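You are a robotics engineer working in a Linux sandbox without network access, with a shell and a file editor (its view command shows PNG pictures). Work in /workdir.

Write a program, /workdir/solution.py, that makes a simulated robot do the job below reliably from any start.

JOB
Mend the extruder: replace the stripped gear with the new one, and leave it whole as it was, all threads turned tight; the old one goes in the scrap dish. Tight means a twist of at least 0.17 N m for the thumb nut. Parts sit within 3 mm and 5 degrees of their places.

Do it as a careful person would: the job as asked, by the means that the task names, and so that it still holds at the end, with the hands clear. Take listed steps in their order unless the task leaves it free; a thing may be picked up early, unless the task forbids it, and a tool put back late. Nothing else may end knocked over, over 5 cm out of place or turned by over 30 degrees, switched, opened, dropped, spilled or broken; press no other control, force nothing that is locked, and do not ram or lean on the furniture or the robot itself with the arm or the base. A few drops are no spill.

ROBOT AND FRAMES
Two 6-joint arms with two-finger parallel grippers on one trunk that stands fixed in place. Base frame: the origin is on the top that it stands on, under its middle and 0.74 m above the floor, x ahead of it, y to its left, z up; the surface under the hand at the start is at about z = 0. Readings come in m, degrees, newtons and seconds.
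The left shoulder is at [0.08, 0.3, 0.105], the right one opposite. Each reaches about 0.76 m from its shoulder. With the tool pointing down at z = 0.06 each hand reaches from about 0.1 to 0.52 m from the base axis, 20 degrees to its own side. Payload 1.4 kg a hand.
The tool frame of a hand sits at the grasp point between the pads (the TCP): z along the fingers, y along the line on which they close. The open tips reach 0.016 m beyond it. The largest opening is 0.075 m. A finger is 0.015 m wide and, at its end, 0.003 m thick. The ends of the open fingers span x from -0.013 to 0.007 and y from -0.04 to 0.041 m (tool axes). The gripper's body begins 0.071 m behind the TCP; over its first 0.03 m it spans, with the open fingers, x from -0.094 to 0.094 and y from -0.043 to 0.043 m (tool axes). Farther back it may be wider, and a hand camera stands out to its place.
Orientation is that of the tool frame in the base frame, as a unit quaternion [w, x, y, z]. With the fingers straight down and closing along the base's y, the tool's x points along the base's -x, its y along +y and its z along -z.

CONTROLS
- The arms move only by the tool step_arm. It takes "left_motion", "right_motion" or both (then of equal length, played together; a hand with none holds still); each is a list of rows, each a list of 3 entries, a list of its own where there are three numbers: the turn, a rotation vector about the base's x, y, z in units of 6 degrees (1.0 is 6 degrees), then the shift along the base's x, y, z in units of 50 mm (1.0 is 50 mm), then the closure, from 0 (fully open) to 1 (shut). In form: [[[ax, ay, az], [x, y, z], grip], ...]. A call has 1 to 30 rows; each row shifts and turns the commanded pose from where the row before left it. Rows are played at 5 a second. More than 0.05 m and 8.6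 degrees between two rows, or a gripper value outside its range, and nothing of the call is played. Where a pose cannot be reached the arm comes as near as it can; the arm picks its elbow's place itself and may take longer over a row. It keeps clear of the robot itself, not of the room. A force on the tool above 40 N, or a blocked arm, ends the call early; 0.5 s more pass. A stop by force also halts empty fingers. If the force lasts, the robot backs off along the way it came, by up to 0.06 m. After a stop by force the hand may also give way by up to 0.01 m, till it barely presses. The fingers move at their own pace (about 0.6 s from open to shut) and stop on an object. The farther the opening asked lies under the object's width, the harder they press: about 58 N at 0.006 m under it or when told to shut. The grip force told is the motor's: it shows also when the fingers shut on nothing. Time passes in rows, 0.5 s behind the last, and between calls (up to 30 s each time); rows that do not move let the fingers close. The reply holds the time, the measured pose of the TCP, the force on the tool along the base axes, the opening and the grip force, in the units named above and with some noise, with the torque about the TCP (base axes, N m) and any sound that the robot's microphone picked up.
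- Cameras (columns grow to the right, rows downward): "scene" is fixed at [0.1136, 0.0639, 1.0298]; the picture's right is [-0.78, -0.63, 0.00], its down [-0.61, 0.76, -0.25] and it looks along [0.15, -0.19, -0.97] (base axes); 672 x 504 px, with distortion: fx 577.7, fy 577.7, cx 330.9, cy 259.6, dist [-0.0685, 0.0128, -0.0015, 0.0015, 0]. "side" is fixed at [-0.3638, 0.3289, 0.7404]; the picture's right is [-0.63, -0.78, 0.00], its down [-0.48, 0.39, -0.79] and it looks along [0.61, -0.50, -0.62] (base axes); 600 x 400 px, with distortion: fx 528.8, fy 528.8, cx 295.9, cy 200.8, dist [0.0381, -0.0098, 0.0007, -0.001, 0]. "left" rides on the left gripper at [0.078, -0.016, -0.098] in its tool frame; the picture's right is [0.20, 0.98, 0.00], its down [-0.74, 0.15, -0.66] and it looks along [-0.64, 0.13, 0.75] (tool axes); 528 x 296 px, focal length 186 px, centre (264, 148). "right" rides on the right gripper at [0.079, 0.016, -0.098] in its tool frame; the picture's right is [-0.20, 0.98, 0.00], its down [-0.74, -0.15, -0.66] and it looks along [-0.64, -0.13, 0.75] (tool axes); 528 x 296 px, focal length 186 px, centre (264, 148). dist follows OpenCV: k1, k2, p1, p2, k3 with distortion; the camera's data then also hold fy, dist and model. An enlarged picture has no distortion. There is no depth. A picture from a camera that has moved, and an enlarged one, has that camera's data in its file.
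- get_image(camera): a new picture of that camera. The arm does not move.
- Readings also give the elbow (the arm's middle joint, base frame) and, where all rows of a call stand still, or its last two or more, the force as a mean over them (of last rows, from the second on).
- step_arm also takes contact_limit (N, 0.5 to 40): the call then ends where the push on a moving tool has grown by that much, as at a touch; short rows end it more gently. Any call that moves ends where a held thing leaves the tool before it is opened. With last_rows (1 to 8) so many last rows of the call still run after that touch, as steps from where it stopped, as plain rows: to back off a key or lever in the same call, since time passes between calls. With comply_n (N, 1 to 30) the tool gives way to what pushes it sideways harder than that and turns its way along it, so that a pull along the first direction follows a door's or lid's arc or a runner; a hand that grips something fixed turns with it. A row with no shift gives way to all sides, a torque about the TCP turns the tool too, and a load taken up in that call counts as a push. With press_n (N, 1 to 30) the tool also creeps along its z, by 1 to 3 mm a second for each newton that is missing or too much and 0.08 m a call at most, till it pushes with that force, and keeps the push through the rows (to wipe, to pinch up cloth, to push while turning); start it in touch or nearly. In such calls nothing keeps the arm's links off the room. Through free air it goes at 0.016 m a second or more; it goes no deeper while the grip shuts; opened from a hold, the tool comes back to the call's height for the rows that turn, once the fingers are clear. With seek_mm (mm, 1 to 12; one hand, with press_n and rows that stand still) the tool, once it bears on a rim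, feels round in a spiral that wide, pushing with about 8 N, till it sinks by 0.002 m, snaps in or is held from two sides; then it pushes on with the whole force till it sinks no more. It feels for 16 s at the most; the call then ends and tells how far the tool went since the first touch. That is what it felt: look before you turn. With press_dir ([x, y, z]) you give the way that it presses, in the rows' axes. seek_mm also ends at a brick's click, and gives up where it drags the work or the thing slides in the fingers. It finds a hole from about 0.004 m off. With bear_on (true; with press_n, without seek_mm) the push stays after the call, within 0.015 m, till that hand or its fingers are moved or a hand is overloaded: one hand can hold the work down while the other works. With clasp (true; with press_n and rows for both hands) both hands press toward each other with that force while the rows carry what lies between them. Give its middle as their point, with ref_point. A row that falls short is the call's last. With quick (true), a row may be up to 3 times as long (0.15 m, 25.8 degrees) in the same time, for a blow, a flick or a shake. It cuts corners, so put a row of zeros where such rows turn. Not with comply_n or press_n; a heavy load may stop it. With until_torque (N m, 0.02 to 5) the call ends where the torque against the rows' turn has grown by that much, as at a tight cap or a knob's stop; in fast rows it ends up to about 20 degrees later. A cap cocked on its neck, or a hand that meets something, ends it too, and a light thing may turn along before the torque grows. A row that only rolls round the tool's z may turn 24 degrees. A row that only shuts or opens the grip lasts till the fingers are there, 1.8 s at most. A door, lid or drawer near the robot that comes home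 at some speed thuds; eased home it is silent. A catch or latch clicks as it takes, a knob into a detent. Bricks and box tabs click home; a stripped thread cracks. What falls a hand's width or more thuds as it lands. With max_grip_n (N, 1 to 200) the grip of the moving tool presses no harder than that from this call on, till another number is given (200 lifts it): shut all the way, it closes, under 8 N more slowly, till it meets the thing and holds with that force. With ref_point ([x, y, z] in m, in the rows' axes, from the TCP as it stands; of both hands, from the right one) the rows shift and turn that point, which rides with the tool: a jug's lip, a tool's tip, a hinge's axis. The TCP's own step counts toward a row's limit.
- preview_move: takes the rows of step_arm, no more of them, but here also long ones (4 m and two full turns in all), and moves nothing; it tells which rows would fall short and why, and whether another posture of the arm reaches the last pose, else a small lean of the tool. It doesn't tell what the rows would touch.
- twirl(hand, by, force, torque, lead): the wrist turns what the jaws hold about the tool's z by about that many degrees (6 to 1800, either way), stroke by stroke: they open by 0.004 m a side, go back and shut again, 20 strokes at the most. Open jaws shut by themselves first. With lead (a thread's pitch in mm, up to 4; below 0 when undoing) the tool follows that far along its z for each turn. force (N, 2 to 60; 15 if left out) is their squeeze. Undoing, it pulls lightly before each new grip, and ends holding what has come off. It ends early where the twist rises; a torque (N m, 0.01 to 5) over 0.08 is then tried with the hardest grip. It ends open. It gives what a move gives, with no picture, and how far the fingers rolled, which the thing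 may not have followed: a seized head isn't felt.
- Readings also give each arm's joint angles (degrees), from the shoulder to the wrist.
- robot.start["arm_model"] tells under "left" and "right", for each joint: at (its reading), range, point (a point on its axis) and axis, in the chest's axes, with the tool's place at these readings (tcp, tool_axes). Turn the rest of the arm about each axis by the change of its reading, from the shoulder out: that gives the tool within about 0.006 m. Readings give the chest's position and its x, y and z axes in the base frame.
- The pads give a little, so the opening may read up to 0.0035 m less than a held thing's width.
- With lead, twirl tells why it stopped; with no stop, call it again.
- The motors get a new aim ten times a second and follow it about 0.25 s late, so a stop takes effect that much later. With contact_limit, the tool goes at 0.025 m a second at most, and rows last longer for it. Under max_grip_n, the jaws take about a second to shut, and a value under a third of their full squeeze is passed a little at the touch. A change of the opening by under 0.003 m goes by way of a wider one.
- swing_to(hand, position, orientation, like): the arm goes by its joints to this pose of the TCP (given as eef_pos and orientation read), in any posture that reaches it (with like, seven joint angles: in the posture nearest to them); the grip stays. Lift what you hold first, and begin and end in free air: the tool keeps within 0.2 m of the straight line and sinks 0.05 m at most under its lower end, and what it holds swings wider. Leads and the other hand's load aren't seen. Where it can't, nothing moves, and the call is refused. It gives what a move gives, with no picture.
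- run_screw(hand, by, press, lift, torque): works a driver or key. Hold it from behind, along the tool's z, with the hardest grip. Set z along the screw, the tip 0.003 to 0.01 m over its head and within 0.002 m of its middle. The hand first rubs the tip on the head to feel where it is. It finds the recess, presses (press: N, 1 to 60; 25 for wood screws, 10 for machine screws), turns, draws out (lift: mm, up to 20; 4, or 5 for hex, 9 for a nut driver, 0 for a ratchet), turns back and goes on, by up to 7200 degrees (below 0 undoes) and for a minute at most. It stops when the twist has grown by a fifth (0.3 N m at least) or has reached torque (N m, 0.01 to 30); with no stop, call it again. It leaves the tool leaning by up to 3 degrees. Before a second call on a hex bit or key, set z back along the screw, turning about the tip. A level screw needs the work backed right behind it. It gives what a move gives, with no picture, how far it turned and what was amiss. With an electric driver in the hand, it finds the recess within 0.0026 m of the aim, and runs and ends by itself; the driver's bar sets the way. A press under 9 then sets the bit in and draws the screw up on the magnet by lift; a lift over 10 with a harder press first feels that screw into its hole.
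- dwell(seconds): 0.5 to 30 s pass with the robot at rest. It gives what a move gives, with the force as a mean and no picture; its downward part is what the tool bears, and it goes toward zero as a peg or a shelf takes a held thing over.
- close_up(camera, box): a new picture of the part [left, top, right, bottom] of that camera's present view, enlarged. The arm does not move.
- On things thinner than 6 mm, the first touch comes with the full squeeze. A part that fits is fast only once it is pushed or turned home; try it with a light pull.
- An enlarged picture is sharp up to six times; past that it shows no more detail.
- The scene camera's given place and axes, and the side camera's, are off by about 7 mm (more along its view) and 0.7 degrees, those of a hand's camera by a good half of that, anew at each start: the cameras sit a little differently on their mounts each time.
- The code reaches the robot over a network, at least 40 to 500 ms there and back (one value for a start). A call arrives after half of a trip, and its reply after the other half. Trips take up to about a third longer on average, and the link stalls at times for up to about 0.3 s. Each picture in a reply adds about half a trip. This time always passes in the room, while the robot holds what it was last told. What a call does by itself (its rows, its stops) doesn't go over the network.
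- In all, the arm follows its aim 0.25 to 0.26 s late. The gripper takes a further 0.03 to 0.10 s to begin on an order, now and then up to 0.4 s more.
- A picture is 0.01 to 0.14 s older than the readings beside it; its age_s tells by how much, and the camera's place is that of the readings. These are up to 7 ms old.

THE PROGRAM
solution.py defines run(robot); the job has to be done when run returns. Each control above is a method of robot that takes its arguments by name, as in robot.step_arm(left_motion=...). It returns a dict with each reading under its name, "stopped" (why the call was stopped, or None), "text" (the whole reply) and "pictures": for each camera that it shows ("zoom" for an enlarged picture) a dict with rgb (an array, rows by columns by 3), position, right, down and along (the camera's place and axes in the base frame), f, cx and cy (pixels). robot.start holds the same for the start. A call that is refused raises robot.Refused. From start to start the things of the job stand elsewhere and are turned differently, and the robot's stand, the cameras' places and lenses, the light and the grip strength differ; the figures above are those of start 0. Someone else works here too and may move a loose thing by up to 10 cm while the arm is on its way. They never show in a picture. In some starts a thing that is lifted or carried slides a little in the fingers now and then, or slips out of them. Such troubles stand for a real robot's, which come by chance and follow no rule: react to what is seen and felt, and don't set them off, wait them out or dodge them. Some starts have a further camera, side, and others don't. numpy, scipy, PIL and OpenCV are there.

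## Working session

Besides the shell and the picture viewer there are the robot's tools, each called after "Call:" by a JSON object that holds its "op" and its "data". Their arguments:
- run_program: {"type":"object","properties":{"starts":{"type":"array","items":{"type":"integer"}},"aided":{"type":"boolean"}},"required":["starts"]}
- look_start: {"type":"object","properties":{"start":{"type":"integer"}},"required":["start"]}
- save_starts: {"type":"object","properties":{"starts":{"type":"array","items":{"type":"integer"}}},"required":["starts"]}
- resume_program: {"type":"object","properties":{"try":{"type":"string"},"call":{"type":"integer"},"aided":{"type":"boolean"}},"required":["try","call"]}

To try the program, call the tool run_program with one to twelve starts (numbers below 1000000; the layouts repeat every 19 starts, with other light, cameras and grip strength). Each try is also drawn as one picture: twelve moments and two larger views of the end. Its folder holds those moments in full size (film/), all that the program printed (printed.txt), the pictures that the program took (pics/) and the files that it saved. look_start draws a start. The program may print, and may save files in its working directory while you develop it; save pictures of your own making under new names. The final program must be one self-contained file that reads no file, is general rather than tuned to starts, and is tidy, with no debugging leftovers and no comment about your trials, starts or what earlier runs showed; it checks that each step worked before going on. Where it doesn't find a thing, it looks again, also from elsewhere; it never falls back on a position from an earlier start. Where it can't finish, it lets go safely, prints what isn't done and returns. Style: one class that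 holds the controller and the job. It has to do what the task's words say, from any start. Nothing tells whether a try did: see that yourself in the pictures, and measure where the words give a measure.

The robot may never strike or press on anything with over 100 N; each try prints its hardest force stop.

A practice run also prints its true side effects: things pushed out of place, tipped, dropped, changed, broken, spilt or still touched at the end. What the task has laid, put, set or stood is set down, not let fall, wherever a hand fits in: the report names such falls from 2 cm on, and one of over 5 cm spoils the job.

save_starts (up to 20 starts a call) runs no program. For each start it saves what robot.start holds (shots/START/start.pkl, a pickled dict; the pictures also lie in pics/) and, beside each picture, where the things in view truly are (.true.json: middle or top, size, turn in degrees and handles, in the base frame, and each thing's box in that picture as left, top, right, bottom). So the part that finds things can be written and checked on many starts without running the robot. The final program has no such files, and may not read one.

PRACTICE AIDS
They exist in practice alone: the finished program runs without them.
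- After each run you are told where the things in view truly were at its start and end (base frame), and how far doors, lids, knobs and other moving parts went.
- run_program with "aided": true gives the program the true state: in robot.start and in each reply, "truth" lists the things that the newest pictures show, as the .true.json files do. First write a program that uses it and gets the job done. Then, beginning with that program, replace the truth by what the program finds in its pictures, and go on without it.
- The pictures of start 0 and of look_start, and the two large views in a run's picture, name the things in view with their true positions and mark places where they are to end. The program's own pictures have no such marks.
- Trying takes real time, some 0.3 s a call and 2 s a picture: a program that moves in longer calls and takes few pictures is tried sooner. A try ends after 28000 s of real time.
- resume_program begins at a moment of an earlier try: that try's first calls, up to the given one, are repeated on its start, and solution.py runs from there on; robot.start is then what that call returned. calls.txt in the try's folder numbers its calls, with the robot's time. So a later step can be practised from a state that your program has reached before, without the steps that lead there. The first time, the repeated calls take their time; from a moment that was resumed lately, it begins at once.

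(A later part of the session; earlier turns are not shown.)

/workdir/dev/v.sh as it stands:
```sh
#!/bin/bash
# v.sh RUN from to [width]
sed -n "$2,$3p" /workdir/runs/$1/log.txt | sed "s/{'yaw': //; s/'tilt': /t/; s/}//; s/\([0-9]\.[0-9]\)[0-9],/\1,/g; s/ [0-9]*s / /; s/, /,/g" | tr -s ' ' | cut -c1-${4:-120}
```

```bash
cd /workdir/dev && ./v.sh 034_start531 180 215 220; echo ...; ./v.sh 034_start531 786 1010 200
```

```text
#97 . l0 [185.9 136.3 117.5] y37 t0.5 F [1.2,-0.9,0.45] Tz -0.05 w 0.0235 52 
#97 draw_off left first thumb nut
 TRUE thumb nut [185. 136. 107.] -40.0,t0
#98 . l1 [185.9 136.2 119.4] y37 t0.6 F [0.4,0.6,-1.81] Tz -0.03 w 0.0235 52 
 TRUE thumb nut [186. 135. 110.] -40.0,t1
#99 . l1 [187.2 135.9 122.5] y37 t0.8 F [0.0,-0.2,-1.68] Tz 0.01 w 0.0235 52 
 TRUE thumb nut [186. 135. 113.] -40.0,t1
#100 . l1 [187.7 135.9 125.4] y37 t0.8 F [-0.3,-0.0,-1.37] Tz -0.02 w 0.0235 52 
 TRUE thumb nut [186. 135. 117.] -40.0,t1
#101 . l1 [187.4 136.1 129.2] y37 t0.8 F [-0.5,-0.0,-1.31] Tz -0.06 w 0.0235 52 
#101 draw_off -> True raised 0.0
#102 fit[25] n2 sh0.75 e152 [ 0.1 2.2 -1.5] [ 0.5 0.5 -0. ] 0.5s
#102 held [-3.3 -1.4 22.4] axis [ 0.9 -0.6] at [191.2 136.2 106.5]
#102 park left left
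#102 look_round
#103 set_down left [196.8 479. 22.4]
#103 go_round left [196.8 479. 42.4]
 TRUE thumb nut [-18. 380. 13.] -161.0,t90
#104 . l19 [245.6 215.4 123.4] y41 t0.4 F [0.7,-0.8,1.1] Tz -0.02 w 0.0 41 stopped in row 7 (left hand): the held thing left the tool; the commanded pose is now the measured one {'heard': 'thud','stopped in row 7 (left h
>>> Trouble: the first thumb nut slipped out of the fingers.
#104 back_off first thumb nut
 TRUE thumb nut [-180. 18. -702.] 35.0,t159
#105 . l1 [245.5 214.3 123.3] y42 t0.3 F [1.1,-0.3,0.63] Tz -0.01 w 0.0 41 {'heard': 'thud,thud'
 TRUE thumb nut [ 246. -660. -706.] 133.0,t76
#106 . l0 [245.4 214.3 123.3] y42 t0.3 F [1.4,-0.0,0.32] Tz 0.02 w 0.0 41 {'heard': 'thud,thud'
 TRUE thumb nut [ 615. -762. -733.] 168.0,t180
#107 . l2 [243.4 214.1 132.7] y43 t0.5 F [0.1,-0.1,-0.66] Tz -0.02 w 0.0 41 
#107 take_off first thumb nut
#107 find first thumb nut
#108 locate[26] 0.00 None
#109 locate[27] 0.57 (array([499.3,510.9]),-79)
>>> Done: take off the first thumb nut.
CKPT 109
#109 take_off second thumb nut
#109 unscrew left second thumb nut
#109 swing left second thumb nut
...
#417 fit[104] n1 sh1.00 e199 [0.1 0.6 0.2] [-0.2 0.2 0.1] 0.1s
#417 sight_mounted -> True raised 0.7
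>>> Done: put on the cover.
CKPT 417
#417 put_on first thumb nut
#417 fetch first thumb nut 
#417 look_round
#418 locate[105] 0.93 (array([ 200.9,-215.8]),-45)
#418 stand_up left first thumb nut [499.3 510.9 21. ] left
#418 go_round left [499.3 510.9 56. ]
 TRUE stock carton [585. 603. 54.] -94.0,t0
#420 . l45 [516.7 513.3 87.3] y126 t11.4 F [-9.8,-2.3,28.75] Tz 0.26 w 0.0748 0 
#421 locate[106] 0.35 (array([515.5,513. ]),-28)
#421 find first thumb nut
#422 locate[107] 0.45 (array([241.6,477.4]),-36)
#423 locate[108] 0.59 (array([518.9,512.6]),-20)
#423 stand_up left first thumb nut [516.6 511.5 22. ] left
#423 go_round left [516.6 511.5 57. ]
 TRUE stock carton [612. 592. 54.] -92.0,t0
#424 . l17 [555.3 540.3 102.9] y54 t37.1 F [-4.4,-1.0,10.6] Tz -0.07 w 0.075 0 stopped in row 15 (left hand): the force on the tool passed its limit at 42 N (the readings are from after the stop); the
>>> Trouble: the left hand was stopped in row 15 (left hand): the force on the tool passed its limit at 42 N (the readings are from after the stop); the commanded pose is now the measured one.
#424 back_off first thumb nut
 TRUE stock carton [613. 592. 54.] -92.0,t0
#425 . l1 [556.5 540.1 102.8] y54 t37.2 F [-5.5,-0.7,10.66] Tz -0.13 w 0.075 0 {'stops so far': '1,the hardest at 42 N'
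#426 . l0 [556.6 540.1 102.7] y54 t37.2 F [-5.4,-0.8,10.73] Tz -0.12 w 0.075 0 {'stops so far': '1,the hardest at 42 N'
 TRUE stock carton [613. 592. 55.] -92.0,t0
#427 . l2 [556.6 539.9 105.5] y55 t36.5 F [-3.5,-0.4,2.29] Tz 0.02 w 0.075 0 {'stops so far': '1,the hardest at 42 N'
#427 put_on first thumb nut
#427 fetch first thumb nut 
#427 look_round
#428 locate[109] 0.51 (array([544.4,501.9]),-162)
#428 locate[109] 0.00 None
#428 locate[109] 0.93 (array([ 200.9,-216.2]),-130)
#428 find first thumb nut
#429 locate[110] 0.38 (array([545.9,513.8]),-54)
#430 locate[111] 0.52 (array([544.5,501.6]),18)
#430 go_round left [262.8 354.3 160. ]
 TRUE stock carton [602. 575. 55.] -95.0,t0
#431 . l18 [255.3 349.9 149.9] y15 t3.0 F [-1.6,-0.2,-1.51] Tz 0.05 w 0.075 0 {'stops so far': '1,the hardest at 42 N'
#432 locate[112] 0.43 (array([533.9,484.8]),158)
#432 go_round left [259.4 392.9 160. ]
#433 . l3 [254.9 392. 160.9] y25 t3.2 F [-1.2,-0.4,-1.27] Tz -0.01 w 0.075 0 {'stops so far': '1,the hardest at 42 N'
#434 locate[113] 0.70 (array([221.3,482. ]),103)
#434 stand_up left first thumb nut [221.3 482. 21. ] left
#434 go_round left [221.3 482. 56. ]
#435 . l14 [223.6 480.3 57.2] y105 t0.6 F [0.0,-0.2,0.61] Tz -0.05 w 0.075 0 {'stops so far': '1,the hardest at 42 N'
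#436 locate[114] 0.71 (array([216.8,479.3]),24)
#436 sight_fallen left first thumb nut
#437 fit[115] n2 sh0.93 e127 [ 4. -3.6 -1.9] [-0.7 0.1 3. ] 0.1s
#437 fit[116] n2 sh0.77 e117 [ 3.4 -5. 2.3] [-15.3 -0.2 18.6] 0.5s
#437 fit[117] n2 sh0.79 e117 [ 1.7 -5.5 -0.4] [-1.9 -0.7 2.3] 0.5s
#437 fit[118] n2 sh0.79 e118 [-0.3 -3.5 -2. ] [ 16.4 -0.6 -20. ] 0.5s
#437 fit[119] n2 sh0.52 e130 [-3. -5.7 -3.3] [-0.5 0.3 0.5] 0.5s
#437 fit[120] n2 sh0.50 e133 [-5.3 -2.2 -3.6] [ 14.9 0.1 -18.1] 0.5s
#437 fit[121] n2 sh0.33 e143 [-5.7 1.5 -5.1] [-0.8 -0.1 1. ] 0.5s
#437 fit[122] n2 sh0.38 e154 [-2.8 2.8 -4.8] [-6.8 -0.2 8.3] 0.5s
#437 fit[123] n2 sh0.41 e150 [ 0.9 5.5 -4.2] [ 1.1 -0.3 -1.3] 0.5s
#437 fit[124] n2 sh0.35 e147 [-0.3 5.4 -2. ] [-4.9 -0.1 5.9] 0.5s
#437 fit[125] n2 sh0.44 e134 [0.8 3.7 1.7] [-18.3 0.1 22.3] 0.4s
#437 fit[126] n2 sh0.48 e130 [3.4 1.9 2.1] [-10.5 -0. 12.6] 0.5s
#437 fit[127] n2 sh0.58 e128 [ 4.5 -0.9 0. ] [-2.4 0.2 2.9] 0.6s
#437 fit[128] n2 sh0.42 e136 [ 2.3 -6.3 1.1] [-17.6 -0.2 -0. ] 0.5s
#437 fit[129] n2 sh0.44 e135 [ 2.1 -6.2 -1.3] [-6. -0.3 0. ] 0.6s
#437 fit[130] n2 sh0.39 e136 [ 1.5 -2.1 -3.2] [22.7 -0.2 0. ] 0.5s
#437 fit[131] n2 sh0.41 e154 [ 0.6 -4.5 -7.2] [11.6 -0.7 0. ] 0.6s
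#437 fit[132] n2 sh0.46 e124 [ 1.2 -4.5 -10.7] [-0.2 -0.2 0. ] 0.5s
#437 fit[133] n2 sh0.43 e174 [ 1.3 2.4 -11.5] [18.6 0.3 -0. ] 0.6s
#437 fit[134] n2 sh0.39 e198 [ 2.9 0.8 -6.3] [-19.6 -0.4 -0. ] 0.6s
#437 fit[135] n2 sh0.37 e194 [ 3.8 4.8 -3.7] [-3.1 -0.2 -0. ] 0.6s
#437 fit[136] n2 sh0.38 e178 [ 1.4 4.2 -5.4] [-14.3 -0.1 -0. ] 0.7s
#437 fit[137] n2 sh0.38 e177 [ 1.5 9.2 -1.8] [15.5 -0.1 -0. ] 0.6s
#437 fit[138] n2 sh0.40 e122 [2.3 4.3 2.6] [ 3.9 -0.1 -0. ] 0.6s
#437 fit[139] n2 sh0.38 e157 [0.5 1. 1.8] [-2.4 -0.3 -0. ] 0.6s
#437 fit[140] n2 sh0.65 e212 [-3.8 -3.5 -2.5] [0.9 0.3 0.5] 0.7s
#437 look_round
#438 locate[141] 0.34 (array([226.8,468.3]),-96)
#438 locate[141] 0.93 (array([ 200.5,-215.9]),165)
#438 pick_up left first thumb nut [218. 477.7 19.1]
#438 reach_round left first thumb nut [218. 477.7 19.1]
#438 go_round left [218. 477.7 39.1]
#439 . l5 [217.6 476.9 38.6] y128 t0.3 F [-0.0,-0.4,0.93] Tz -0.02 w 0.041 0 {'stops so far': '1,the hardest at 42 N'
#440 fit[142] n2 sh0.95 e187 [0.3 0.4 0.7] [-0.2 0.3 -0.1] 0.1s
#441 fit[143] n2 sh0.91 e187 [ 0. 0.2 -0.1] [-0.2 0.1 -0.1] 0.2s
#442 . l2 [220.1 477.1 19.6] y128 t0.3 F [-0.4,0.4,0.9] Tz 0.01 w 0.041 0 {'stops so far': '1,the hardest at 42 N'
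#443 . l1 [219.4 476.2 18.6] y128 t0.3 F [0.1,-0.0,0.77] Tz -0.03 w 0.041 0 {'stops so far': '1,the hardest at 42 N'
#444 fit[144] n2 sh0.99 e189 [0.8 0.1 0.2] [-0.3 0.1 -0.2] 0.2s
#445 . l1 [219.2 476.6 18.7] y128 t0.4 F [0.7,0.9,0.35] Tz 0.02 w 0.041 0 {'stops so far': '1,the hardest at 42 N'
#445 take_hold left first thumb nut
 TRUE thumb nut# [222. 474. 7.] -23.0,t0
#446 . l0 [219. 476.6 18.7] y128 t0.4 F [0.6,0.5,0.68] Tz -0.02 w 0.0235 53 {'stops so far': '1,the hardest at 42 N'
 TRUE thumb nut# [223. 476. 25.] -23.0,t1
#447 . l3 [219.8 478.1 37.2] y129 t0.6 F [0.0,0.1,-1.18] Tz 0.0 w 0.0235 53 {'stops so far': '1,the hardest at 42 N'
#448 fit[145] n2 sh0.90 e155 [-2.7 0.7 -0.7] [-0.9 1.2 0. ] 0.1s
#448 held [-1.5 -1.9 21.2] axis [ 1.8 -0.4] at [221.6 480.7 15.9]
#448 swing left first thumb nut
#448 swing -> (-131.83208605503802,38.16791394496198) raised 0.0
#448 lead_on left first thumb nut [189. 135.8 113. ]
#448 go_round left [187. 136.9 141.2]
 TRUE thumb nut# [284. 300. 7.] 79.0,t180
#449 . l18 [234.9 179.1 127.8] y54 t1.5 F [0.4,-0.6,0.8] Tz 0.02 w 0.0 30 stopped in row 17 (left hand): the held thing left the tool; the commanded pose is now the measured one {'heard': 'thud','stop
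>>> Trouble: the first thumb nut slipped out of the fingers.
#449 back_off first thumb nut
#450 . l1 [235.4 179. 127.7] y54 t1.5 F [0.0,-0.3,0.98] Tz 0.02 w 0.0 30 {'stops so far': '1,the hardest at 42 N'
#451 . l0 [235.3 179. 127.6] y54 t1.5 F [0.0,0.3,1.05] Tz 0.0 w 0.0 31 {'stops so far': '1,the hardest at 42 N'
#452 . l2 [238. 177.5 136.6] y54 t1.7 F [-1.5,0.6,-1.09] Tz -0.01 w 0.0 31 {'stops so far': '1,the hardest at 42 N'
#452 put_on first thumb nut
#452 fetch first thumb nut 
#452 find first thumb nut
#453 locate[146] 0.39 (array([537.5,472. ]),89)
#454 locate[147] 0.43 (array([532.5,485. ]),-11)
#454 go_round left [262.8 354.3 160. ]
#455 . l13 [262.5 354.9 159.6] y15 t0.5 F [-1.5,-0.4,-0.92] Tz 0.02 w 0.0 30 {'stops so far': '1,the hardest at 42 N'
#456 locate[148] 0.94 (array([287.4,295.4]),176)
#456 stand_up left first thumb nut [287.4 295.4 21. ] left
#456 go_round left [287.4 295.4 56. ]
#457 . l7 [285. 295.6 57.7] y23 t0.8 F [-0.2,0.6,0.62] Tz -0.05 w 0.0746 0 {'stops so far': '1,the hardest at 42 N'
#458 locate[149] 0.99 (array([281. ,300.9]),-10)
#458 sight_fallen left first thumb nut
#459 fit[150] n2 sh0.97 e124 [-2.3 -0.5 -6.7] [-0.4 -0.9 -0.6] 0.1s
#459 fit[151] n2 sh0.81 e117 [ 1.4 -2. -5.5] [-12.6 -0. 15.3] 0.4s
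#459 fit[152] n2 sh0.83 e117 [ 1.3 1.2 -6. ] [ 4.8 -0.1 -5.9] 0.4s
#459 fit[153] n2 sh0.79 e118 [ 2.5 4. -5.6] [ 21.6 -0.5 -26.3] 0.5s
#459 fit[154] n2 sh0.54 e130 [ 0.7 -1.1 -2.4] [-1.8 0.5 2.1] 0.5s
#459 fit[155] n2 sh0.56 e130 [ 0.3 0.3 -1.6] [ 12.3 0.1 -15. ] 0.5s
#459 fit[156] n2 sh0.49 e146 [-0. -2. -3.2] [-4.7 -0.4 5.7] 0.3s
#459 fit[157] n2 sh0.47 e152 [-0.3 -0.7 -2.8] [ 4.3 -0.3 -5.2] 0.5s
#459 fit[158] n2 sh0.55 e152 [ 0.7 -1.3 -2.5] [ 3.5 -0.3 -4.2] 0.6s
#459 fit[159] n2 sh0.53 e144 [-1.4 0.5 -5.3] [-2.6 -0.3 3.2] 0.5s
#459 fit[160] n2 sh0.48 e136 [-3.2 2.7 -2.8] [ 2.3 0.1 -2.7] 0.6s
#459 fit[161] n2 sh0.55 e128 [ 0.8 -0.1 -3.5] [-5.5 0.3 6.8] 0.5s
#459 fit[162] n2 sh0.71 e123 [ 0.8 -1.9 -3.5] [-17.1 0.2 20.7] 0.4s
#459 fit[163] n2 sh0.44 e141 [ 2.2 0.8 -2.9] [-4.3 0. -0. ] 0.4s
#459 fit[164] n2 sh0.51 e137 [ 1.6 1.8 -2. ] [ 7.5 -0.5 -0. ] 0.5s
#459 fit[165] n2 sh0.49 e147 [-0.2 1.1 -0.8] [15.9 -0.3 0. ] 0.6s
#459 fit[166] n2 sh0.45 e163 [-0.1 -2.7 -3.2] [-0.5 0.2 0. ] 0.5s
#459 fit[167] n2 sh0.42 e152 [ 1.6 -2.2 -5.5] [5.8 0.2 0. ] 0.5s
#459 fit[168] n2 sh0.47 e200 [ 2.5 -3.7 -5.9] [-10.9 0.3 0. ] 0.6s
#459 fit[169] n2 sh0.49 e196 [ 3.6 -3.6 -1.4] [-18.5 -0.9 0. ] 0.5s
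#459 fit[170] n2 sh0.49 e195 [ 3.6 -1.5 -2.5] [ 3.2 -0.7 0. ] 0.7s
#459 fit[171] n2 sh0.49 e203 [-0. 4.3 -7.4] [15.3 -0.3 0. ] 0.7s
#459 fit[172] n2 sh0.43 e177 [ 1.5 4.2 -7.3] [ 6.5 -0.3 -0. ] 0.6s
#459 fit[173] n2 sh0.41 e160 [ 1. 0.8 -4.3] [-13.4 0.2 -0. ] 0.6s
#459 fit[174] n2 sh0.45 e148 [ 2.5 -0.7 -3.3] [-13.3 -0.4 -0. ] 0.5s
#459 fit[175] n2 sh0.96 e208 [ 2.7 -0.4 2.1] [ 0.7 -0.9 1.4] 0.1s
#459 pick_up left first thumb nut [277.9 306.5 17.8]
#459 reach_round left first thumb nut [277.9 306.5 17.8]
#459 go_round left [277.9 306.5 37.8]
#460 . l23 [277.3 307. 36.3] y-37 t42.5 F [-0.1,-0.1,0.65] Tz 0.04 w 0.0406 0 {'stops so far': '1,the hardest at 42 N'
#461 fit[176] n2 sh0.72 e291 [-2.4 -7.2 0.7] [0.4 0. 0. ] 0.8s
#462 . l1 [277.2 312.3 38.8] y-38 t43.6 F [1.1,-0.1,0.21] Tz 0.02 w 0.0406 0 {'stops so far': '1,the hardest at 42 N'
#463 . l1 [274.9 311.8 37.9] y-38 t43.6 F [1.1,0.4,0.45] Tz -0.01 w 0.0406 0 {'stops so far': '1,the hardest at 42 N'
#464 fit[177] n2 sh0.77 e275 [ 0.1 -0.8 0.2] [0.2 0.1 0. ] 0.6s
#465 . l3 [271.9 308.8 17.7] y-38 t42.7 F [-0.3,0.2,1.37] Tz -0.02 w 0.0406 0 {'stops so far': '1,the hardest at 42 N'
#466 . l1 [271.4 310.8 15.7] y-38 t42.4 F [-0.6,-1.3,-0.8] Tz 0.01 w 0.0406 0 {'stops so far': '1,the hardest at 42 N'
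#467 . l1 [272.6 311.4 16.9] y-38 t42.7 F [0.2,-0.7,-0.85] Tz 0.04 w 0.0406 0 {'stops so far': '1,the hardest at 42 N'
#468 . l1 [273.3 311.1 17.5] y-38 t42.8 F [-0.2,-0.1,-0.76] Tz 0.02 w 0.0406 0 {'stops so far': '1,the hardest at 42 N'
#469 fit[178] n2 sh0.79 e278 [-0.8 -0.2 -0.2] [ 0.2 0. -0. ] 0.8s
#469 take_hold left first thumb nut
 TRUE thumb nut# [288. 294. 7.] 85.0,t180
#470 . l0 [274.5 311.3 18.5] y-38 t43.1 F [0.6,0.5,0.21] Tz -0.04 w 0.0 34 {'stops so far': '1,the hardest at 42 N'
#471 . l0 [274.9 310.7 18.8] y-38 t43.1 F [0.3,0.5,0.25] Tz -0.04 w 0.0411 0 {'stops so far': '1,the hardest at 42 N'
>>> Trouble: the fingers did not shut on the first thumb nut.
#471 back_off first thumb nut
#472 . l1 [276.1 311.1 19. ] y-38 t43.4 F [1.1,1.0,0.24] Tz -0.01 w 0.0411 0 {'stops so far': '1,the hardest at 42 N'
#473 . l0 [276. 311.1 18.9] y-38 t43.4 F [0.8,0.7,0.5] Tz 0.03 w 0.0411 0 {'stops so far': '1,the hardest at 42 N'
#474 . l2 [279.7 312.9 29.4] y-38 t43.9 F [0.0,-0.2,-1.06] Tz -0.02 w 0.0411 0 {'stops so far': '1,the hardest at 42 N'
#474 put_on first thumb nut
#474 fetch first thumb nut 
#474 find first thumb nut
#475 locate[179] 0.68 (array([255.8,319.7]),-139)
#475 stand_up left first thumb nut [255.8 319.7 21. ] left
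#475 go_round left [255.8 319.7 56. ]
#476 . l15 [254.6 316.6 57.7] y3 t0.6 F [1.4,-0.7,0.32] Tz 0.01 w 0.075 0 {'stops so far': '1,the hardest at 42 N'
#477 locate[180] 0.97 (array([284.2,297.4]),146)
#477 sight_fallen left first thumb nut
#478 fit[181] n2 sh0.92 e126 [-3.1 0.8 -5.9] [-0.6 -1. 2. ] 0.2s
#478 fit[182] n2 sh0.71 e107 [ 1. 1.3 -5.6] [ 7.8 -0.1 -9.4] 0.5s
#478 fit[183] n2 sh0.46 e128 [ 0.8 -0.7 -4.6] [-6.3 0. 7.7] 0.5s
#478 fit[184] n2 sh0.49 e134 [ 0.4 -0.7 -1.9] [ 3.6 0.3 -4.4] 0.5s
#478 fit[185] n2 sh0.45 e146 [-1.5 -2.3 -4.4] [-4. 0.2 4.8] 0.5s
#478 fit[186] n2 sh0.45 e153 [-1.3 0.1 -5.1] [ 4.4 0.2 -5.3] 0.6s
#478 fit[187] n2 sh0.44 e158 [-1.2 0.3 -5.3] [-0.8 0.4 1. ] 0.6s
#478 fit[188] n2 sh0.40 e159 [-4. 0.6 -4.1] [-1.7 -0.2 2. ] 0.5s
#478 fit[189] n2 sh0.47 e159 [-3.8 3.2 -3.5] [ 6.6 0.5 -8. ] 0.6s
#478 fit[190] n2 sh0.48 e141 [-0. 1.9 -2.5] [ 5. -0.3 -6. ] 0.5s
#478 fit[191] n2 sh0.58 e132 [ 0.6 1.2 -2.1] [ 0.3 0.5 -0.4] 0.5s
#478 fit[192] n2 sh0.56 e122 [ 1.9 -3.7 -5.8] [-14.1 -0.1 17.2] 0.5s
#478 fit[193] n2 sh0.80 e106 [ 0.9 -0.5 -6.4] [-2.4 0.1 2.9] 0.5s
#478 fit[194] n2 sh0.49 e136 [1.6 0.5 1. ] [12.5 0.2 0. ] 0.5s
#478 fit[195] n2 sh0.36 e137 [ 1.5 1.7 -2.5] [19.1 0. -0. ] 0.5s
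#478 fit[196] n2 sh0.45 e174 [0.3 1.9 1.2] [-18.9 0.7 -0. ] 0.6s
#478 fit[197] n2 sh0.50 e177 [ 2.8 -3.9 -6.2] [-7.3 -0.4 0. ] 0.6s
#478 fit[198] n2 sh0.43 e195 [-0.1 1.3 5.3] [-6.4 -0. 0. ] 0.6s
#478 fit[199] n2 sh0.47 e201 [ 4. 0.1 -5.6] [-0.1 -0.5 -0. ] 0.7s
#478 fit[200] n2 sh0.46 e198 [ 3.7 -0.4 -5.7] [-4.9 -0. -0. ] 0.6s
#478 fit[201] n2 sh0.44 e199 [ 2.7 4.7 -5.2] [11.5 0. -0. ] 0.5s
#478 fit[202] n2 sh0.44 e177 [ 0.6 2.4 -6.2] [-0.9 -0.3 -0. ] 0.4s
#478 fit[203] n2 sh0.43 e162 [ 2.8 3. -3.4] [ 2.7 0. -0. ] 0.5s
#478 fit[204] n2 sh0.49 e139 [ 1.9 -0.2 -2.9] [-8.6 0. 0. ] 0.5s
#478 fit[205] n2 sh0.41 e136 [ 2.5 -0.4 0.6] [-0.5 -0. 0. ] 0.5s
#478 fit[206] n2 sh0.89 e209 [3.7 1.2 1.5] [ 0.8 -0.8 0.9] 0.2s
#478 pick_up left first thumb nut [292. 301.2 19. ]
#478 reach_round left first thumb nut [292. 301.2 19. ]
#478 go_round left [292. 301.2 39. ]
#479 . l9 [293.3 304. 37.7] y40 t30.9 F [-2.1,-0.0,-0.37] Tz -0.02 w 0.041 0 {'stops so far': '1,the hardest at 42 N'
#480 fit[207] n2 sh0.92 e282 [-0.7 0.3 2.7] [ 0.5 -0.1 -0.1] 0.2s
#481 . l1 [290.4 301.8 39.4] y40 t31.4 F [0.8,0.4,0.06] Tz -0.04 w 0.041 0 {'stops so far': '1,the hardest at 42 N'
#482 . l1 [291.4 300.8 39.7] y40 t31.3 F [-1.3,-0.0,0.07] Tz -0.06 w 0.041 0 {'stops so far': '1,the hardest at 42 N'
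#483 fit[208] n2 sh0.93 e290 [-0.5 1. 0.1] [ 0.1 -0.2 0.1] 0.2s
#484 . l3 [290.1 299.1 19.2] y41 t32.3 F [-0.0,-0.1,0.66] Tz -0.02 w 0.041 0 {'stops so far': '1,the hardest at 42 N'
#485 . l1 [290.3 297.8 18.4] y41 t32.4 F [-1.6,-0.1,0.5] Tz -0.01 w 0.041 0 {'stops so far': '1,the hardest at 42 N'
#486 . l1 [292.1 298.5 18. ] y41 t32.3 F [-2.0,-0.2,0.56] Tz -0.04 w 0.041 0 {'stops so far': '1,the hardest at 42 N'
#487 fit[209] n2 sh0.94 e292 [ 0.2 -0.9 1.2] [-0.2 -0.2 -0.3] 0.2s
#488 . l1 [291.6 299.4 18.5] y41 t32.2 F [-0.0,-0.2,0.92] Tz -0.01 w 0.041 0 {'stops so far': '1,the hardest at 42 N'
#488 take_hold left first thumb nut
 TRUE thumb nut# [290. 291. 7.] 85.0,t180
#489 . l0 [291.6 299. 18.5] y41 t32.3 F [-1.4,-0.5,0.67] Tz 0.0 w 0.0128 53 {'stops so far': '1,the hardest at 42 N'
 TRUE thumb nut# [291. 291. 7.] 85.0,t180
#490 . l0 [291.6 299.4 18.7] y41 t32.3 F [0.0,-0.2,0.02] Tz -0.04 w 0.0406 0 {'stops so far': '1,the hardest at 42 N'
>>> Trouble: the fingers did not shut on the first thumb nut.
#490 back_off first thumb nut
#491 . l1 [291.6 299.1 18.7] y41 t32.3 F [1.0,0.1,-0.06] Tz -0.04 w 0.0406 0 {'stops so far': '1,the hardest at 42 N'
#492 . l0 [291.5 299. 18.7] y41 t32.3 F [0.7,0.1,-0.05] Tz -0.02 w 0.0406 0 {'stops so far': '1,the hardest at 42 N'
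#493 . l2 [293.4 299.5 25.3] y41 t31.7 F [0.1,-0.1,-1.11] Tz 0.01 w 0.0406 0 {'stops so far': '1,the hardest at 42 N'
#493 put_on first thumb nut
```

```bash
cd /workdir/dev && cat src/10_head.py
```

```text
"""Replace the stripped gear of the extruder and build it up again.

The arms' readings are some millimetres and degrees off, so every fine move is
guided by the hand camera: the outlines of known shapes are fitted to its
pictures, and each fit of the extruder also corrects a model of that arm.
Lengths are in metres, poses are 4 x 4 matrices, and the world frame is the one
in which the scene camera sees the table.
"""
from collections import namedtuple
from contextlib import suppress
from functools import lru_cache
from types import SimpleNamespace

import cv2
import numpy as np
from scipy.spatial import ConvexHull
from scipy.spatial.transform import Rotation

# An upright box (half sizes a, b) or cylinder (radius a, b None) from z0 to z1, perhaps with
# some teeth of some depth. Solids without `edges` only hide what lies behind them.
Solid = namedtuple("Solid", "x y a b z0 z1 edges teeth depth", defaults=(True, 0, 0))

# A kind of part: its shape standing on z = 0; the height of the grasp point over its foot, and its
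# width there; how far over its seat it meets its pin, and how far at most once it has slid home;
# the tilts at which it may come to rest after a fall; and, if its heading matters, the headings
# at which it can be gripped.
Kind = namedtuple("Kind", "solids grip width pin home rests rolls")
COVER = Kind([Solid(0, 0, 0.068, 0.022, 0, 0.010)], 0.0177, 0.044, 0.025, 0.0015, (), (0, 180))
NUT = Kind([Solid(0, 0, 0.01256, None, 0.0049, 0.0134), Solid(0, 0, 0.0065, None, 0, 0.0049)],
           0.021, 0.025, 0.011, 0.0078, (39, 90, 180), ())
KNOB = Kind([Solid(0, 0, 0.013, None, 0.0002, 0.0138, teeth=12, depth=0.00077),
             Solid(0, 0, 0.01164, None, 0.0136, 0.0171)], 0.018, 0.025, 0.013, 0.0018, (90, 180), range(0, 360, 10))
GEAR = Kind([Solid(0, 0, 0.0192, None, 0.0006, 0.0095, teeth=46, depth=0.0018),
             Solid(0, 0, 0.00795, None, 0.0095, 0.0198), Solid(0, 0, 0.00274, None, 0.0194, 0.0195)],
            0.027, 0.0155, 0.021, 0.0018, (90, 136, 180), ())

STUD_X, SHAFT_X, AXLE_X = 0.056, -0.009, 0.015
# Each part's kind, its colour, and its seat in the extruder's frame as x and z.
PARTS = {
    "feed knob": (KNOB, "teal", SHAFT_X, 0.094),
    "first thumb nut": (NUT, "warm", -STUD_X, 0.092),
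    "second thumb nut": (NUT, "warm", STUD_X, 0.092),
    "cover": (COVER, "warm", 0.0, 0.082),
    "stripped gear": (GEAR, "warm", AXLE_X, 0.059),
    "new gear": (GEAR, "white", AXLE_X, 0.059),
}
# The extruder's foot, deck, motor, legs, fittings, pinion, shaft and studs.
FRAME = [
    Solid(0, 0, 0.085, 0.035, 0.0039, 0.004),
    Solid(0, 0, 0.0677, 0.022, 0.0507, 0.0557),
    Solid(SHAFT_X, 0, 0.021, 0.021, 0.010, 0.050, False),
    *(Solid(x, 0, 0.005, 0.022, 0.004, 0.050, False) for x in (-0.054, 0.054)),
    Solid(0.012, 0, 0.005, 0.037, 0.042, 0.052, False),
    Solid(SHAFT_X, 0, 0.0075, None, 0.058, 0.067, False),
    Solid(SHAFT_X, 0, 0.0024, None, 0.069, 0.1068),
    *(Solid(x, 0, 0.0024, None, 0.082, 0.1025) for x in (-STUD_X, STUD_X)),
]
# What lies under the cover: its two posts, and the gear's axle and washer.
INSIDE = [
    *(Solid(x, 0, 0.0078, None, 0.0565, 0.0817) for x in (-STUD_X, STUD_X)),
    Solid(AXLE_X, 0, 0.0023, None, 0.059, 0.0785),
    Solid(AXLE_X, 0, 0.007, None, 0.0585, 0.059),
]
DISH, DISH_FLOOR = Solid(0, 0, 0.055, 0.045, 0, 0.025), 0.004
DISH_WALLS = [*(Solid(x, 0, 0.002, 0.045, 0, 0.025) for x in (-0.053, 0.053)),
              *(Solid(0, y, 0.055, 0.002, 0, 0.025) for y in (-0.043, 0.043))]
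# The leaflet's easel from the side, as y and z of its foot, top and back, and half its width.
EASEL, EASEL_HALF = np.array([(-0.0965, 0), (0.06, 0.265), (0.0965, 0)]), 0.21
# Its sheet, and the sheet's pose on it.
SHEET, SHEET_MIDDLE, SHEET_SLOPE = Solid(0, 0, EASEL_HALF, 0.154, -0.0002, 0), (0, *EASEL[:2].mean(0)), 59.4
TABLE_GREEN = np.array([0.39, 0.52, 0.42], np.float32)

# The studs' pitch, the length of thread that a nut runs down, and how far a gear keeps off its axle
# while it passes the top of the shaft.
PITCH, THREAD, SIDESTEP = 0.0008, 0.0043, 0.007
# How far behind its middle the cover is gripped, so that the camera sees past its end to the extruder.
BEHIND = 0.014
# How far over its seat a part may seem to be, by the camera, and still count as down.
SEATED = 0.0026
# The twist to which a nut is turned and the least that is accepted, both with room for the
# wrist's friction over the 0.17 N m that make it tight.
TIGHT, TIGHT_ENOUGH = 0.40, 0.29

# Sections of a finger in tool axes: z, least x, greatest x, thickness.
FINGER = [(0.016, -0.005, 0.0065, 0.003), (-0.006, -0.026, 0.007, 0.008), (-0.032, -0.053, 0.008, 0.021),
          (-0.048, -0.092, 0.008, 0.042), (-0.068, -0.092, 0.008, 0.042)]
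FINGERTIP, PAD = np.array([0.0058, 0, 0.0155]), np.array([0, 0, 0.01])
# The carriage, wrist, camera stalk and camera as boxes: least x, greatest x, half width, two z.
HAND = [(-0.095, 0.008, 0.05, -0.052, -0.105), (-0.08, -0.012, 0.034, -0.105, -0.22),
        (-0.012, 0.064, 0.018, -0.106, -0.128), (0.064, 0.096, 0.03, -0.086, -0.125)]
FULL_OPENING = 0.075
# How far the fingers can lean back and forward before the hand comes too near the table.
LEANS = -32, 43
JOINTS = [0, 1, 3, 4, 5, 6]
# The play in each joint, and all that is unknown of an arm at first (see make_arm).
PLAY = np.radians([0.2, 0.12, 0.12, 0.25, 0.3, 0.3])
FIRST_DOUBT = np.diag(np.r_[np.radians([1.5, 1.2, 1.2, 2.5, 2.5, 3.0]), 0.012, 0.012,
                            [0.001] * 3, np.radians([0.4] * 3), PLAY] ** 2)
DOWN = np.diag([-1.0, 1.0, -1.0])


class Trouble(Exception):
    """A step did not work."""


class Blocked(Trouble):
    """A move was stopped."""


class Unseen(Trouble):
    """Something is not made out in a picture."""


def turn(vector):
    return Rotation.from_rotvec(vector).as_matrix()


def turn_vector(matrix):
    return Rotation.from_matrix(matrix).as_rotvec()


def about_z(degrees):
    return turn([0, 0, np.radians(degrees)])


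def about_y(degrees):
    return turn([0, np.radians(degrees), 0])


def pose(rotation=None, position=(0, 0, 0)):
    result = np.eye(4)
    result[:3, 3] = position
    if rotation is not None:
        result[:3, :3] = rotation
    return result


def shift(x=0.0, y=0.0, z=0.0):
    return pose(None, (x, y, z))


def inverse(t):
    return pose(t[:3, :3].T, -t[:3, :3].T @ t[:3, 3])


def apply(t, points):
    return np.asarray(points) @ t[:3, :3].T + t[:3, 3]


def small_pose(step):
    """The pose for a shift step[:3] and a turn step[3:]."""
    return pose(turn(step[3:]), step[:3])


def pose_step(t):
    return np.r_[t[:3, 3], turn_vector(t[:3, :3])]


def difference(goal, now):
    """Shift and turn, in the outer frame's axes, that lead from one pose to another."""
    return np.r_[goal[:3, 3] - now[:3, 3], turn_vector(goal[:3, :3] @ now[:3, :3].T)]


def heading(t):
    return np.degrees(np.arctan2(-t[0, 1], t[1, 1]))


def tilt(t):
    return np.degrees(np.arccos(min(1.0, abs(t[2, 2]))))


def pointing_down(position, yaw, lean=0):
    """A tool's pose with the fingers down, or leaning forward from there by some degrees."""
    return pose(about_z(yaw) @ about_y(-lean) @ DOWN, position)


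def turned(degrees):
    return pose(about_z(degrees))


def spread(position, degrees):
    """A 6 x 6 covariance of a pose from its standard deviations."""
    return np.diag(np.r_[np.broadcast_to(position, 3), np.radians(np.broadcast_to(degrees, 3))] ** 2)


def rates_of(function, count):
    """How a pose that depends on some numbers moves, in its own frame, with each of them."""
    here = inverse(function(np.zeros(count)))
    return np.transpose([pose_step(here @ function(1e-5 * unit)) / 1e-5 for unit in np.eye(count)])


def moved_about(point, step, t):
    """A pose after a shift and a turn about a point, in the outer frame's axes."""
    return shift(*point) @ small_pose(step) @ shift(*-point) @ t


def doubt_about(point, doubt, t, kind):
    """The doubt of a part's pose in its own frame, from that of its motion about a point.
    Where its teeth stand is in doubt as well."""
    slope, teeth = rates_of(lambda step: moved_about(point, step, t), 6), kind.solids[0].teeth
    return slope @ doubt @ slope.T + spread(0, [0, 0, 150 / teeth if teeth else 0])


def swung(in_hand, degrees):
    """A part's pose in the hand after it has swung between the pads."""
    return moved_about(PAD, np.radians([0, 0, 0, 0, degrees, 0]), in_hand)


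def excess_lean(in_hand):
    """By how much more than they can the fingers would have to lean to stand a part upright."""
    lean = np.degrees(np.arctan2(-in_hand[0, 2], -in_hand[2, 2]))
    return lean - np.clip(lean, *LEANS)


def righted(in_hand):
    return swung(in_hand, -excess_lean(in_hand))


def girth(part):
    """How wide a part is where it is gripped; one that has fallen is gripped by its rim."""
    rim = part.solids[0]
    return 2 * rim.a - rim.depth if part.fell else part.kind.width


def placed(solids, x, z, edges=True):
    return [s._replace(x=s.x + x, z0=s.z0 + z, z1=s.z1 + z, edges=s.edges and edges) for s in solids]


def corners(solid):
    if solid.b is None:
        angles = np.arange(12) * np.pi / 6
        ring = solid.a * np.c_[np.cos(angles), np.sin(angles)]
    else:
        ring = np.array([[-1, -1], [1, -1], [1, 1], [-1, 1]]) * [solid.a, solid.b]
    return np.array([(solid.x + x, solid.y + y, z) for z in (solid.z0, solid.z1) for x, y in ring])


def points_of(solids):
    return np.vstack([corners(solid) for solid in solids])


def skin(first, second, spacing=0.01):
    """Points on the surface of the body between two level rectangles (z, x0, x1, y0, y1)."""
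    ends = np.array([first, second])
    sizes = np.ptp(ends[:, 0]), (ends[:, 2] - ends[:, 1]).max(), (ends[:, 4] - ends[:, 3]).max()
    grid = np.stack(np.meshgrid(*(np.linspace(0, 1, int(size / spacing) + 2) for size in sizes)), -1).reshape(-1, 3)
    w, u, v = grid[((grid == 0) | (grid == 1)).any(1)].T
    z, x0, x1, y0, y1 = (ends[0] + w[:, None] * (ends[1] - ends[0])).T
    return np.c_[x0 + u * (x1 - x0), y0 + v * (y1 - y0), z]


def solid_skin(solid):
    sides = -solid.a, solid.a, -(solid.b or solid.a), solid.b or solid.a
    points = skin((solid.z0, *sides), (solid.z1, *sides), 0.008)
    if solid.b is None:
        points[:, :2] *= solid.a / np.maximum(np.hypot(*points[:, :2].T), solid.a)[:, None]
    return points


def faces(points):
    """The planes that bound the convex hull of some points."""
    return np.unique(ConvexHull(points).equations.round(7), axis=0)


@lru_cache(maxsize=256)
def solid_faces(solid):
    return faces(corners(solid))


def gaps(bodies, points):
    """How far each point lies, at least, from the nearest of some convex bodies."""
    planes = np.vstack(bodies)
    firsts = np.cumsum([0, *map(len, bodies[:-1])])
    return np.maximum.reduceat(points @ planes[:, :3].T + planes[:, 3], firsts, axis=1).min(1)


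def hidden(planes, eye, points, grow):
    """Which points a convex body, grown a little, hides from the eye."""
    rays = points - eye
    rate = rays @ planes[:, :3].T
    room = grow - planes[:, 3] - planes[:, :3] @ eye
    cross = room / np.where(np.abs(rate) < 1e-9, 1e-9, rate)
    enter = np.where(rate < -1e-9, cross, 0).max(1)
    leave = np.where(rate < -1e-9, 1, cross).min(1)
    return (enter < leave) & (enter < 1 - 3 * grow / np.linalg.norm(rays, axis=1))


def tooth_outline(solid, eye, spacing):
    """Rows of point and tangent along the wavy rims of a toothed cylinder."""
    count = 4 * solid.teeth * max(1, round(np.pi * solid.a / solid.teeth / spacing / 2))
    angles = np.arange(count) * 2 * np.pi / count
    outward = np.c_[np.cos(angles), np.sin(angles), 0 * angles]
    sunk = solid.depth * (1 - np.cos(solid.teeth * angles)) / 2
    slant = solid.depth * solid.teeth * np.sin(solid.teeth * angles) / 2 / solid.a
    tangents = (np.cross((0, 0, 1), outward) - slant[:, None] * outward) / np.hypot(1, slant)[:, None]
    rim = (solid.a - sunk)[:, None] * outward + (solid.x, solid.y, 0)
    facing = (((eye - rim) * outward).sum(1) > 0) & (np.abs(slant) < 1) & (sunk < 0.0015)
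    return np.vstack([np.c_[rim + (0, 0, z), tangents][facing | seen]
                      for z, seen in ((solid.z1, eye[2] > solid.z1), (solid.z0, eye[2] < solid.z0))])


def outline(solid, eye, spacing):
    """Rows of point and tangent along the edges that face the eye."""
    if solid.teeth:
        return tooth_outline(solid, eye, spacing)
    if solid.b is None:
        angles = np.linspace(0, 2 * np.pi, max(12, int(2 * np.pi * solid.a / spacing)), endpoint=False)
        normals = np.c_[np.cos(angles), np.sin(angles)]
        rim = solid.a * normals
    else:
        sides = []
        for normal, depth, half in (((1, 0), solid.a, solid.b), ((0, 1), solid.b, solid.a),
                                    ((-1, 0), solid.a, solid.b), ((0, -1), solid.b, solid.a)):
            for along in np.arange(spacing / 2 - half, half, spacing):
                sides.append((*normal, depth * normal[0] - along * normal[1], depth * normal[1] + along * normal[0]))
        normals, rim = np.hsplit(np.array(sides), 2)
    rim = rim + (solid.x, solid.y)
    facing = ((eye[:2] - rim) * normals).sum(1) > 0
    zero = np.zeros(len(rim))
    rows = [np.c_[rim, zero + z, -normals[:, 1], normals[:, 0], zero][facing | seen]
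            for z, seen in ((solid.z1, eye[2] > solid.z1), (solid.z0, eye[2] < solid.z0))]
    if solid.b is None:
        for i in np.flatnonzero(facing != np.roll(facing, 1)):
            normal = normals[i] + normals[i - 1]
            normal /= np.linalg.norm(normal)
            rows += [[(*((solid.x, solid.y) + solid.a * normal), z, 0, 0, 1)]
                     for z in np.arange(solid.z0 + spacing / 2, solid.z1, spacing)]
    return np.vstack(rows)


def camera_pose(picture):
    axes = np.c_[picture["right"], picture["down"], picture["along"]]
    return pose(Rotation.from_matrix(axes).as_matrix(), picture["position"])


def pixels(picture, points):
    """Where points, given in the camera's frame, show in a picture."""
    depth = np.maximum(points[..., 2:], 1e-3)
    return points[..., :2] / depth * picture["f"] + (picture["cx"] - 0.5, picture["cy"] - 0.5)


def sample(image, places):
    places = places.astype(np.float32)
    return cv2.remap(image, places[..., 0], places[..., 1], cv2.INTER_LINEAR, borderMode=cv2.BORDER_REPLICATE)


def in_picture(picture, places, margin=2):
    rows, columns = picture["rgb"].shape[:2]
    return ((places >= margin) & (places < (columns - 1 - margin, rows - 1 - margin))).all(-1)


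def colour_gains(picture):
    """What undoes a camera's colour cast. The greenest of all that is pale in a wide view is the table."""
    image = cv2.GaussianBlur(picture["rgb"].astype(np.float32) / 255, (0, 0), 2).reshape(-1, 3)
    pale = image[(image.min(1) > 0.55 * image.max(1)) & (image[:, 1] > 0.2)]
    greenness = pale[:, 1] ** 2 / pale[:, 0] / pale[:, 2]
    return TABLE_GREEN / np.median(pale[greenness >= np.percentile(greenness, 75)], axis=0)


def colours(picture):
    """Masks of the colours that tell the things apart, balanced by the table's green."""
    image = cv2.GaussianBlur(picture["rgb"].astype(np.float32) / 255 * picture["gains"], (0, 0), 0.7)
    red, green, blue = cv2.split(image)
    table = (green > 1.1 * red) & (green > 1.06 * blue) & (green > 0.15) & (red > 0.5 * green)
    if table.mean() > 0.03:
        image *= TABLE_GREEN / np.median(image[table], axis=0)
    hue, strength, light = cv2.split(cv2.cvtColor(image, cv2.COLOR_RGB2HSV))
    masks = {
        "table": (hue > 95) & (hue < 165) & (strength > 0.15) & (strength < 0.5) & (light > 0.12),
        "white": (strength < 0.15) & (light > 0.42),
        "red": ((hue < 10) | (hue > 335)) & (strength > 0.4) & (light > 0.12),
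        "warm": (hue >= 10) & (hue < 85) & (strength > 0.38) & (light > 0.1),
        "teal": (hue > 165) & (hue < 210) & (strength > 0.45) & (light > 0.1),
    }
    return {name: mask.astype(np.float32) for name, mask in masks.items()}


def pattern(solid, hollow=0.0):
    """Points that show a solid's colour in a picture, and points just around it."""
    def ring(grown):
        if solid.b is None:
            rim = corners(solid._replace(a=solid.a + grown))[:12, :2]
        else:
            a, b = solid.a + grown, solid.b + grown
            rim = np.array([(u * a, v * b) for u in np.linspace(-1, 1, 7) for v in np.linspace(-1, 1, 5)
                            if 1 in (abs(u), abs(v))])
        return np.c_[rim, np.full(len(rim), (solid.z0 + solid.z1) / 2)]

    depth = (solid.b or solid.a) - hollow
    return np.vstack([ring(-0.002), ring(-0.6 * depth)]), np.vstack([ring(0.004), ring(0.009)])


def easel_pattern():
    """Points on the leaflet's sheet, and points just past its foot and sides."""
    def sheet(across, up):
        return [(u * EASEL_HALF, *(EASEL[0] + v * (EASEL[1] - EASEL[0]))) for u in across for v in up]

    across = np.linspace(-0.97, 0.97, 9)
    return (np.array(sheet(across, (0.02, 0.1, 0.3, 0.6, 0.9))),
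            np.array(sheet(across, (-0.02, -0.07)) + sheet((-1.12, -1.04, 1.04, 1.12), (0.05, 0.15, 0.3))))
```

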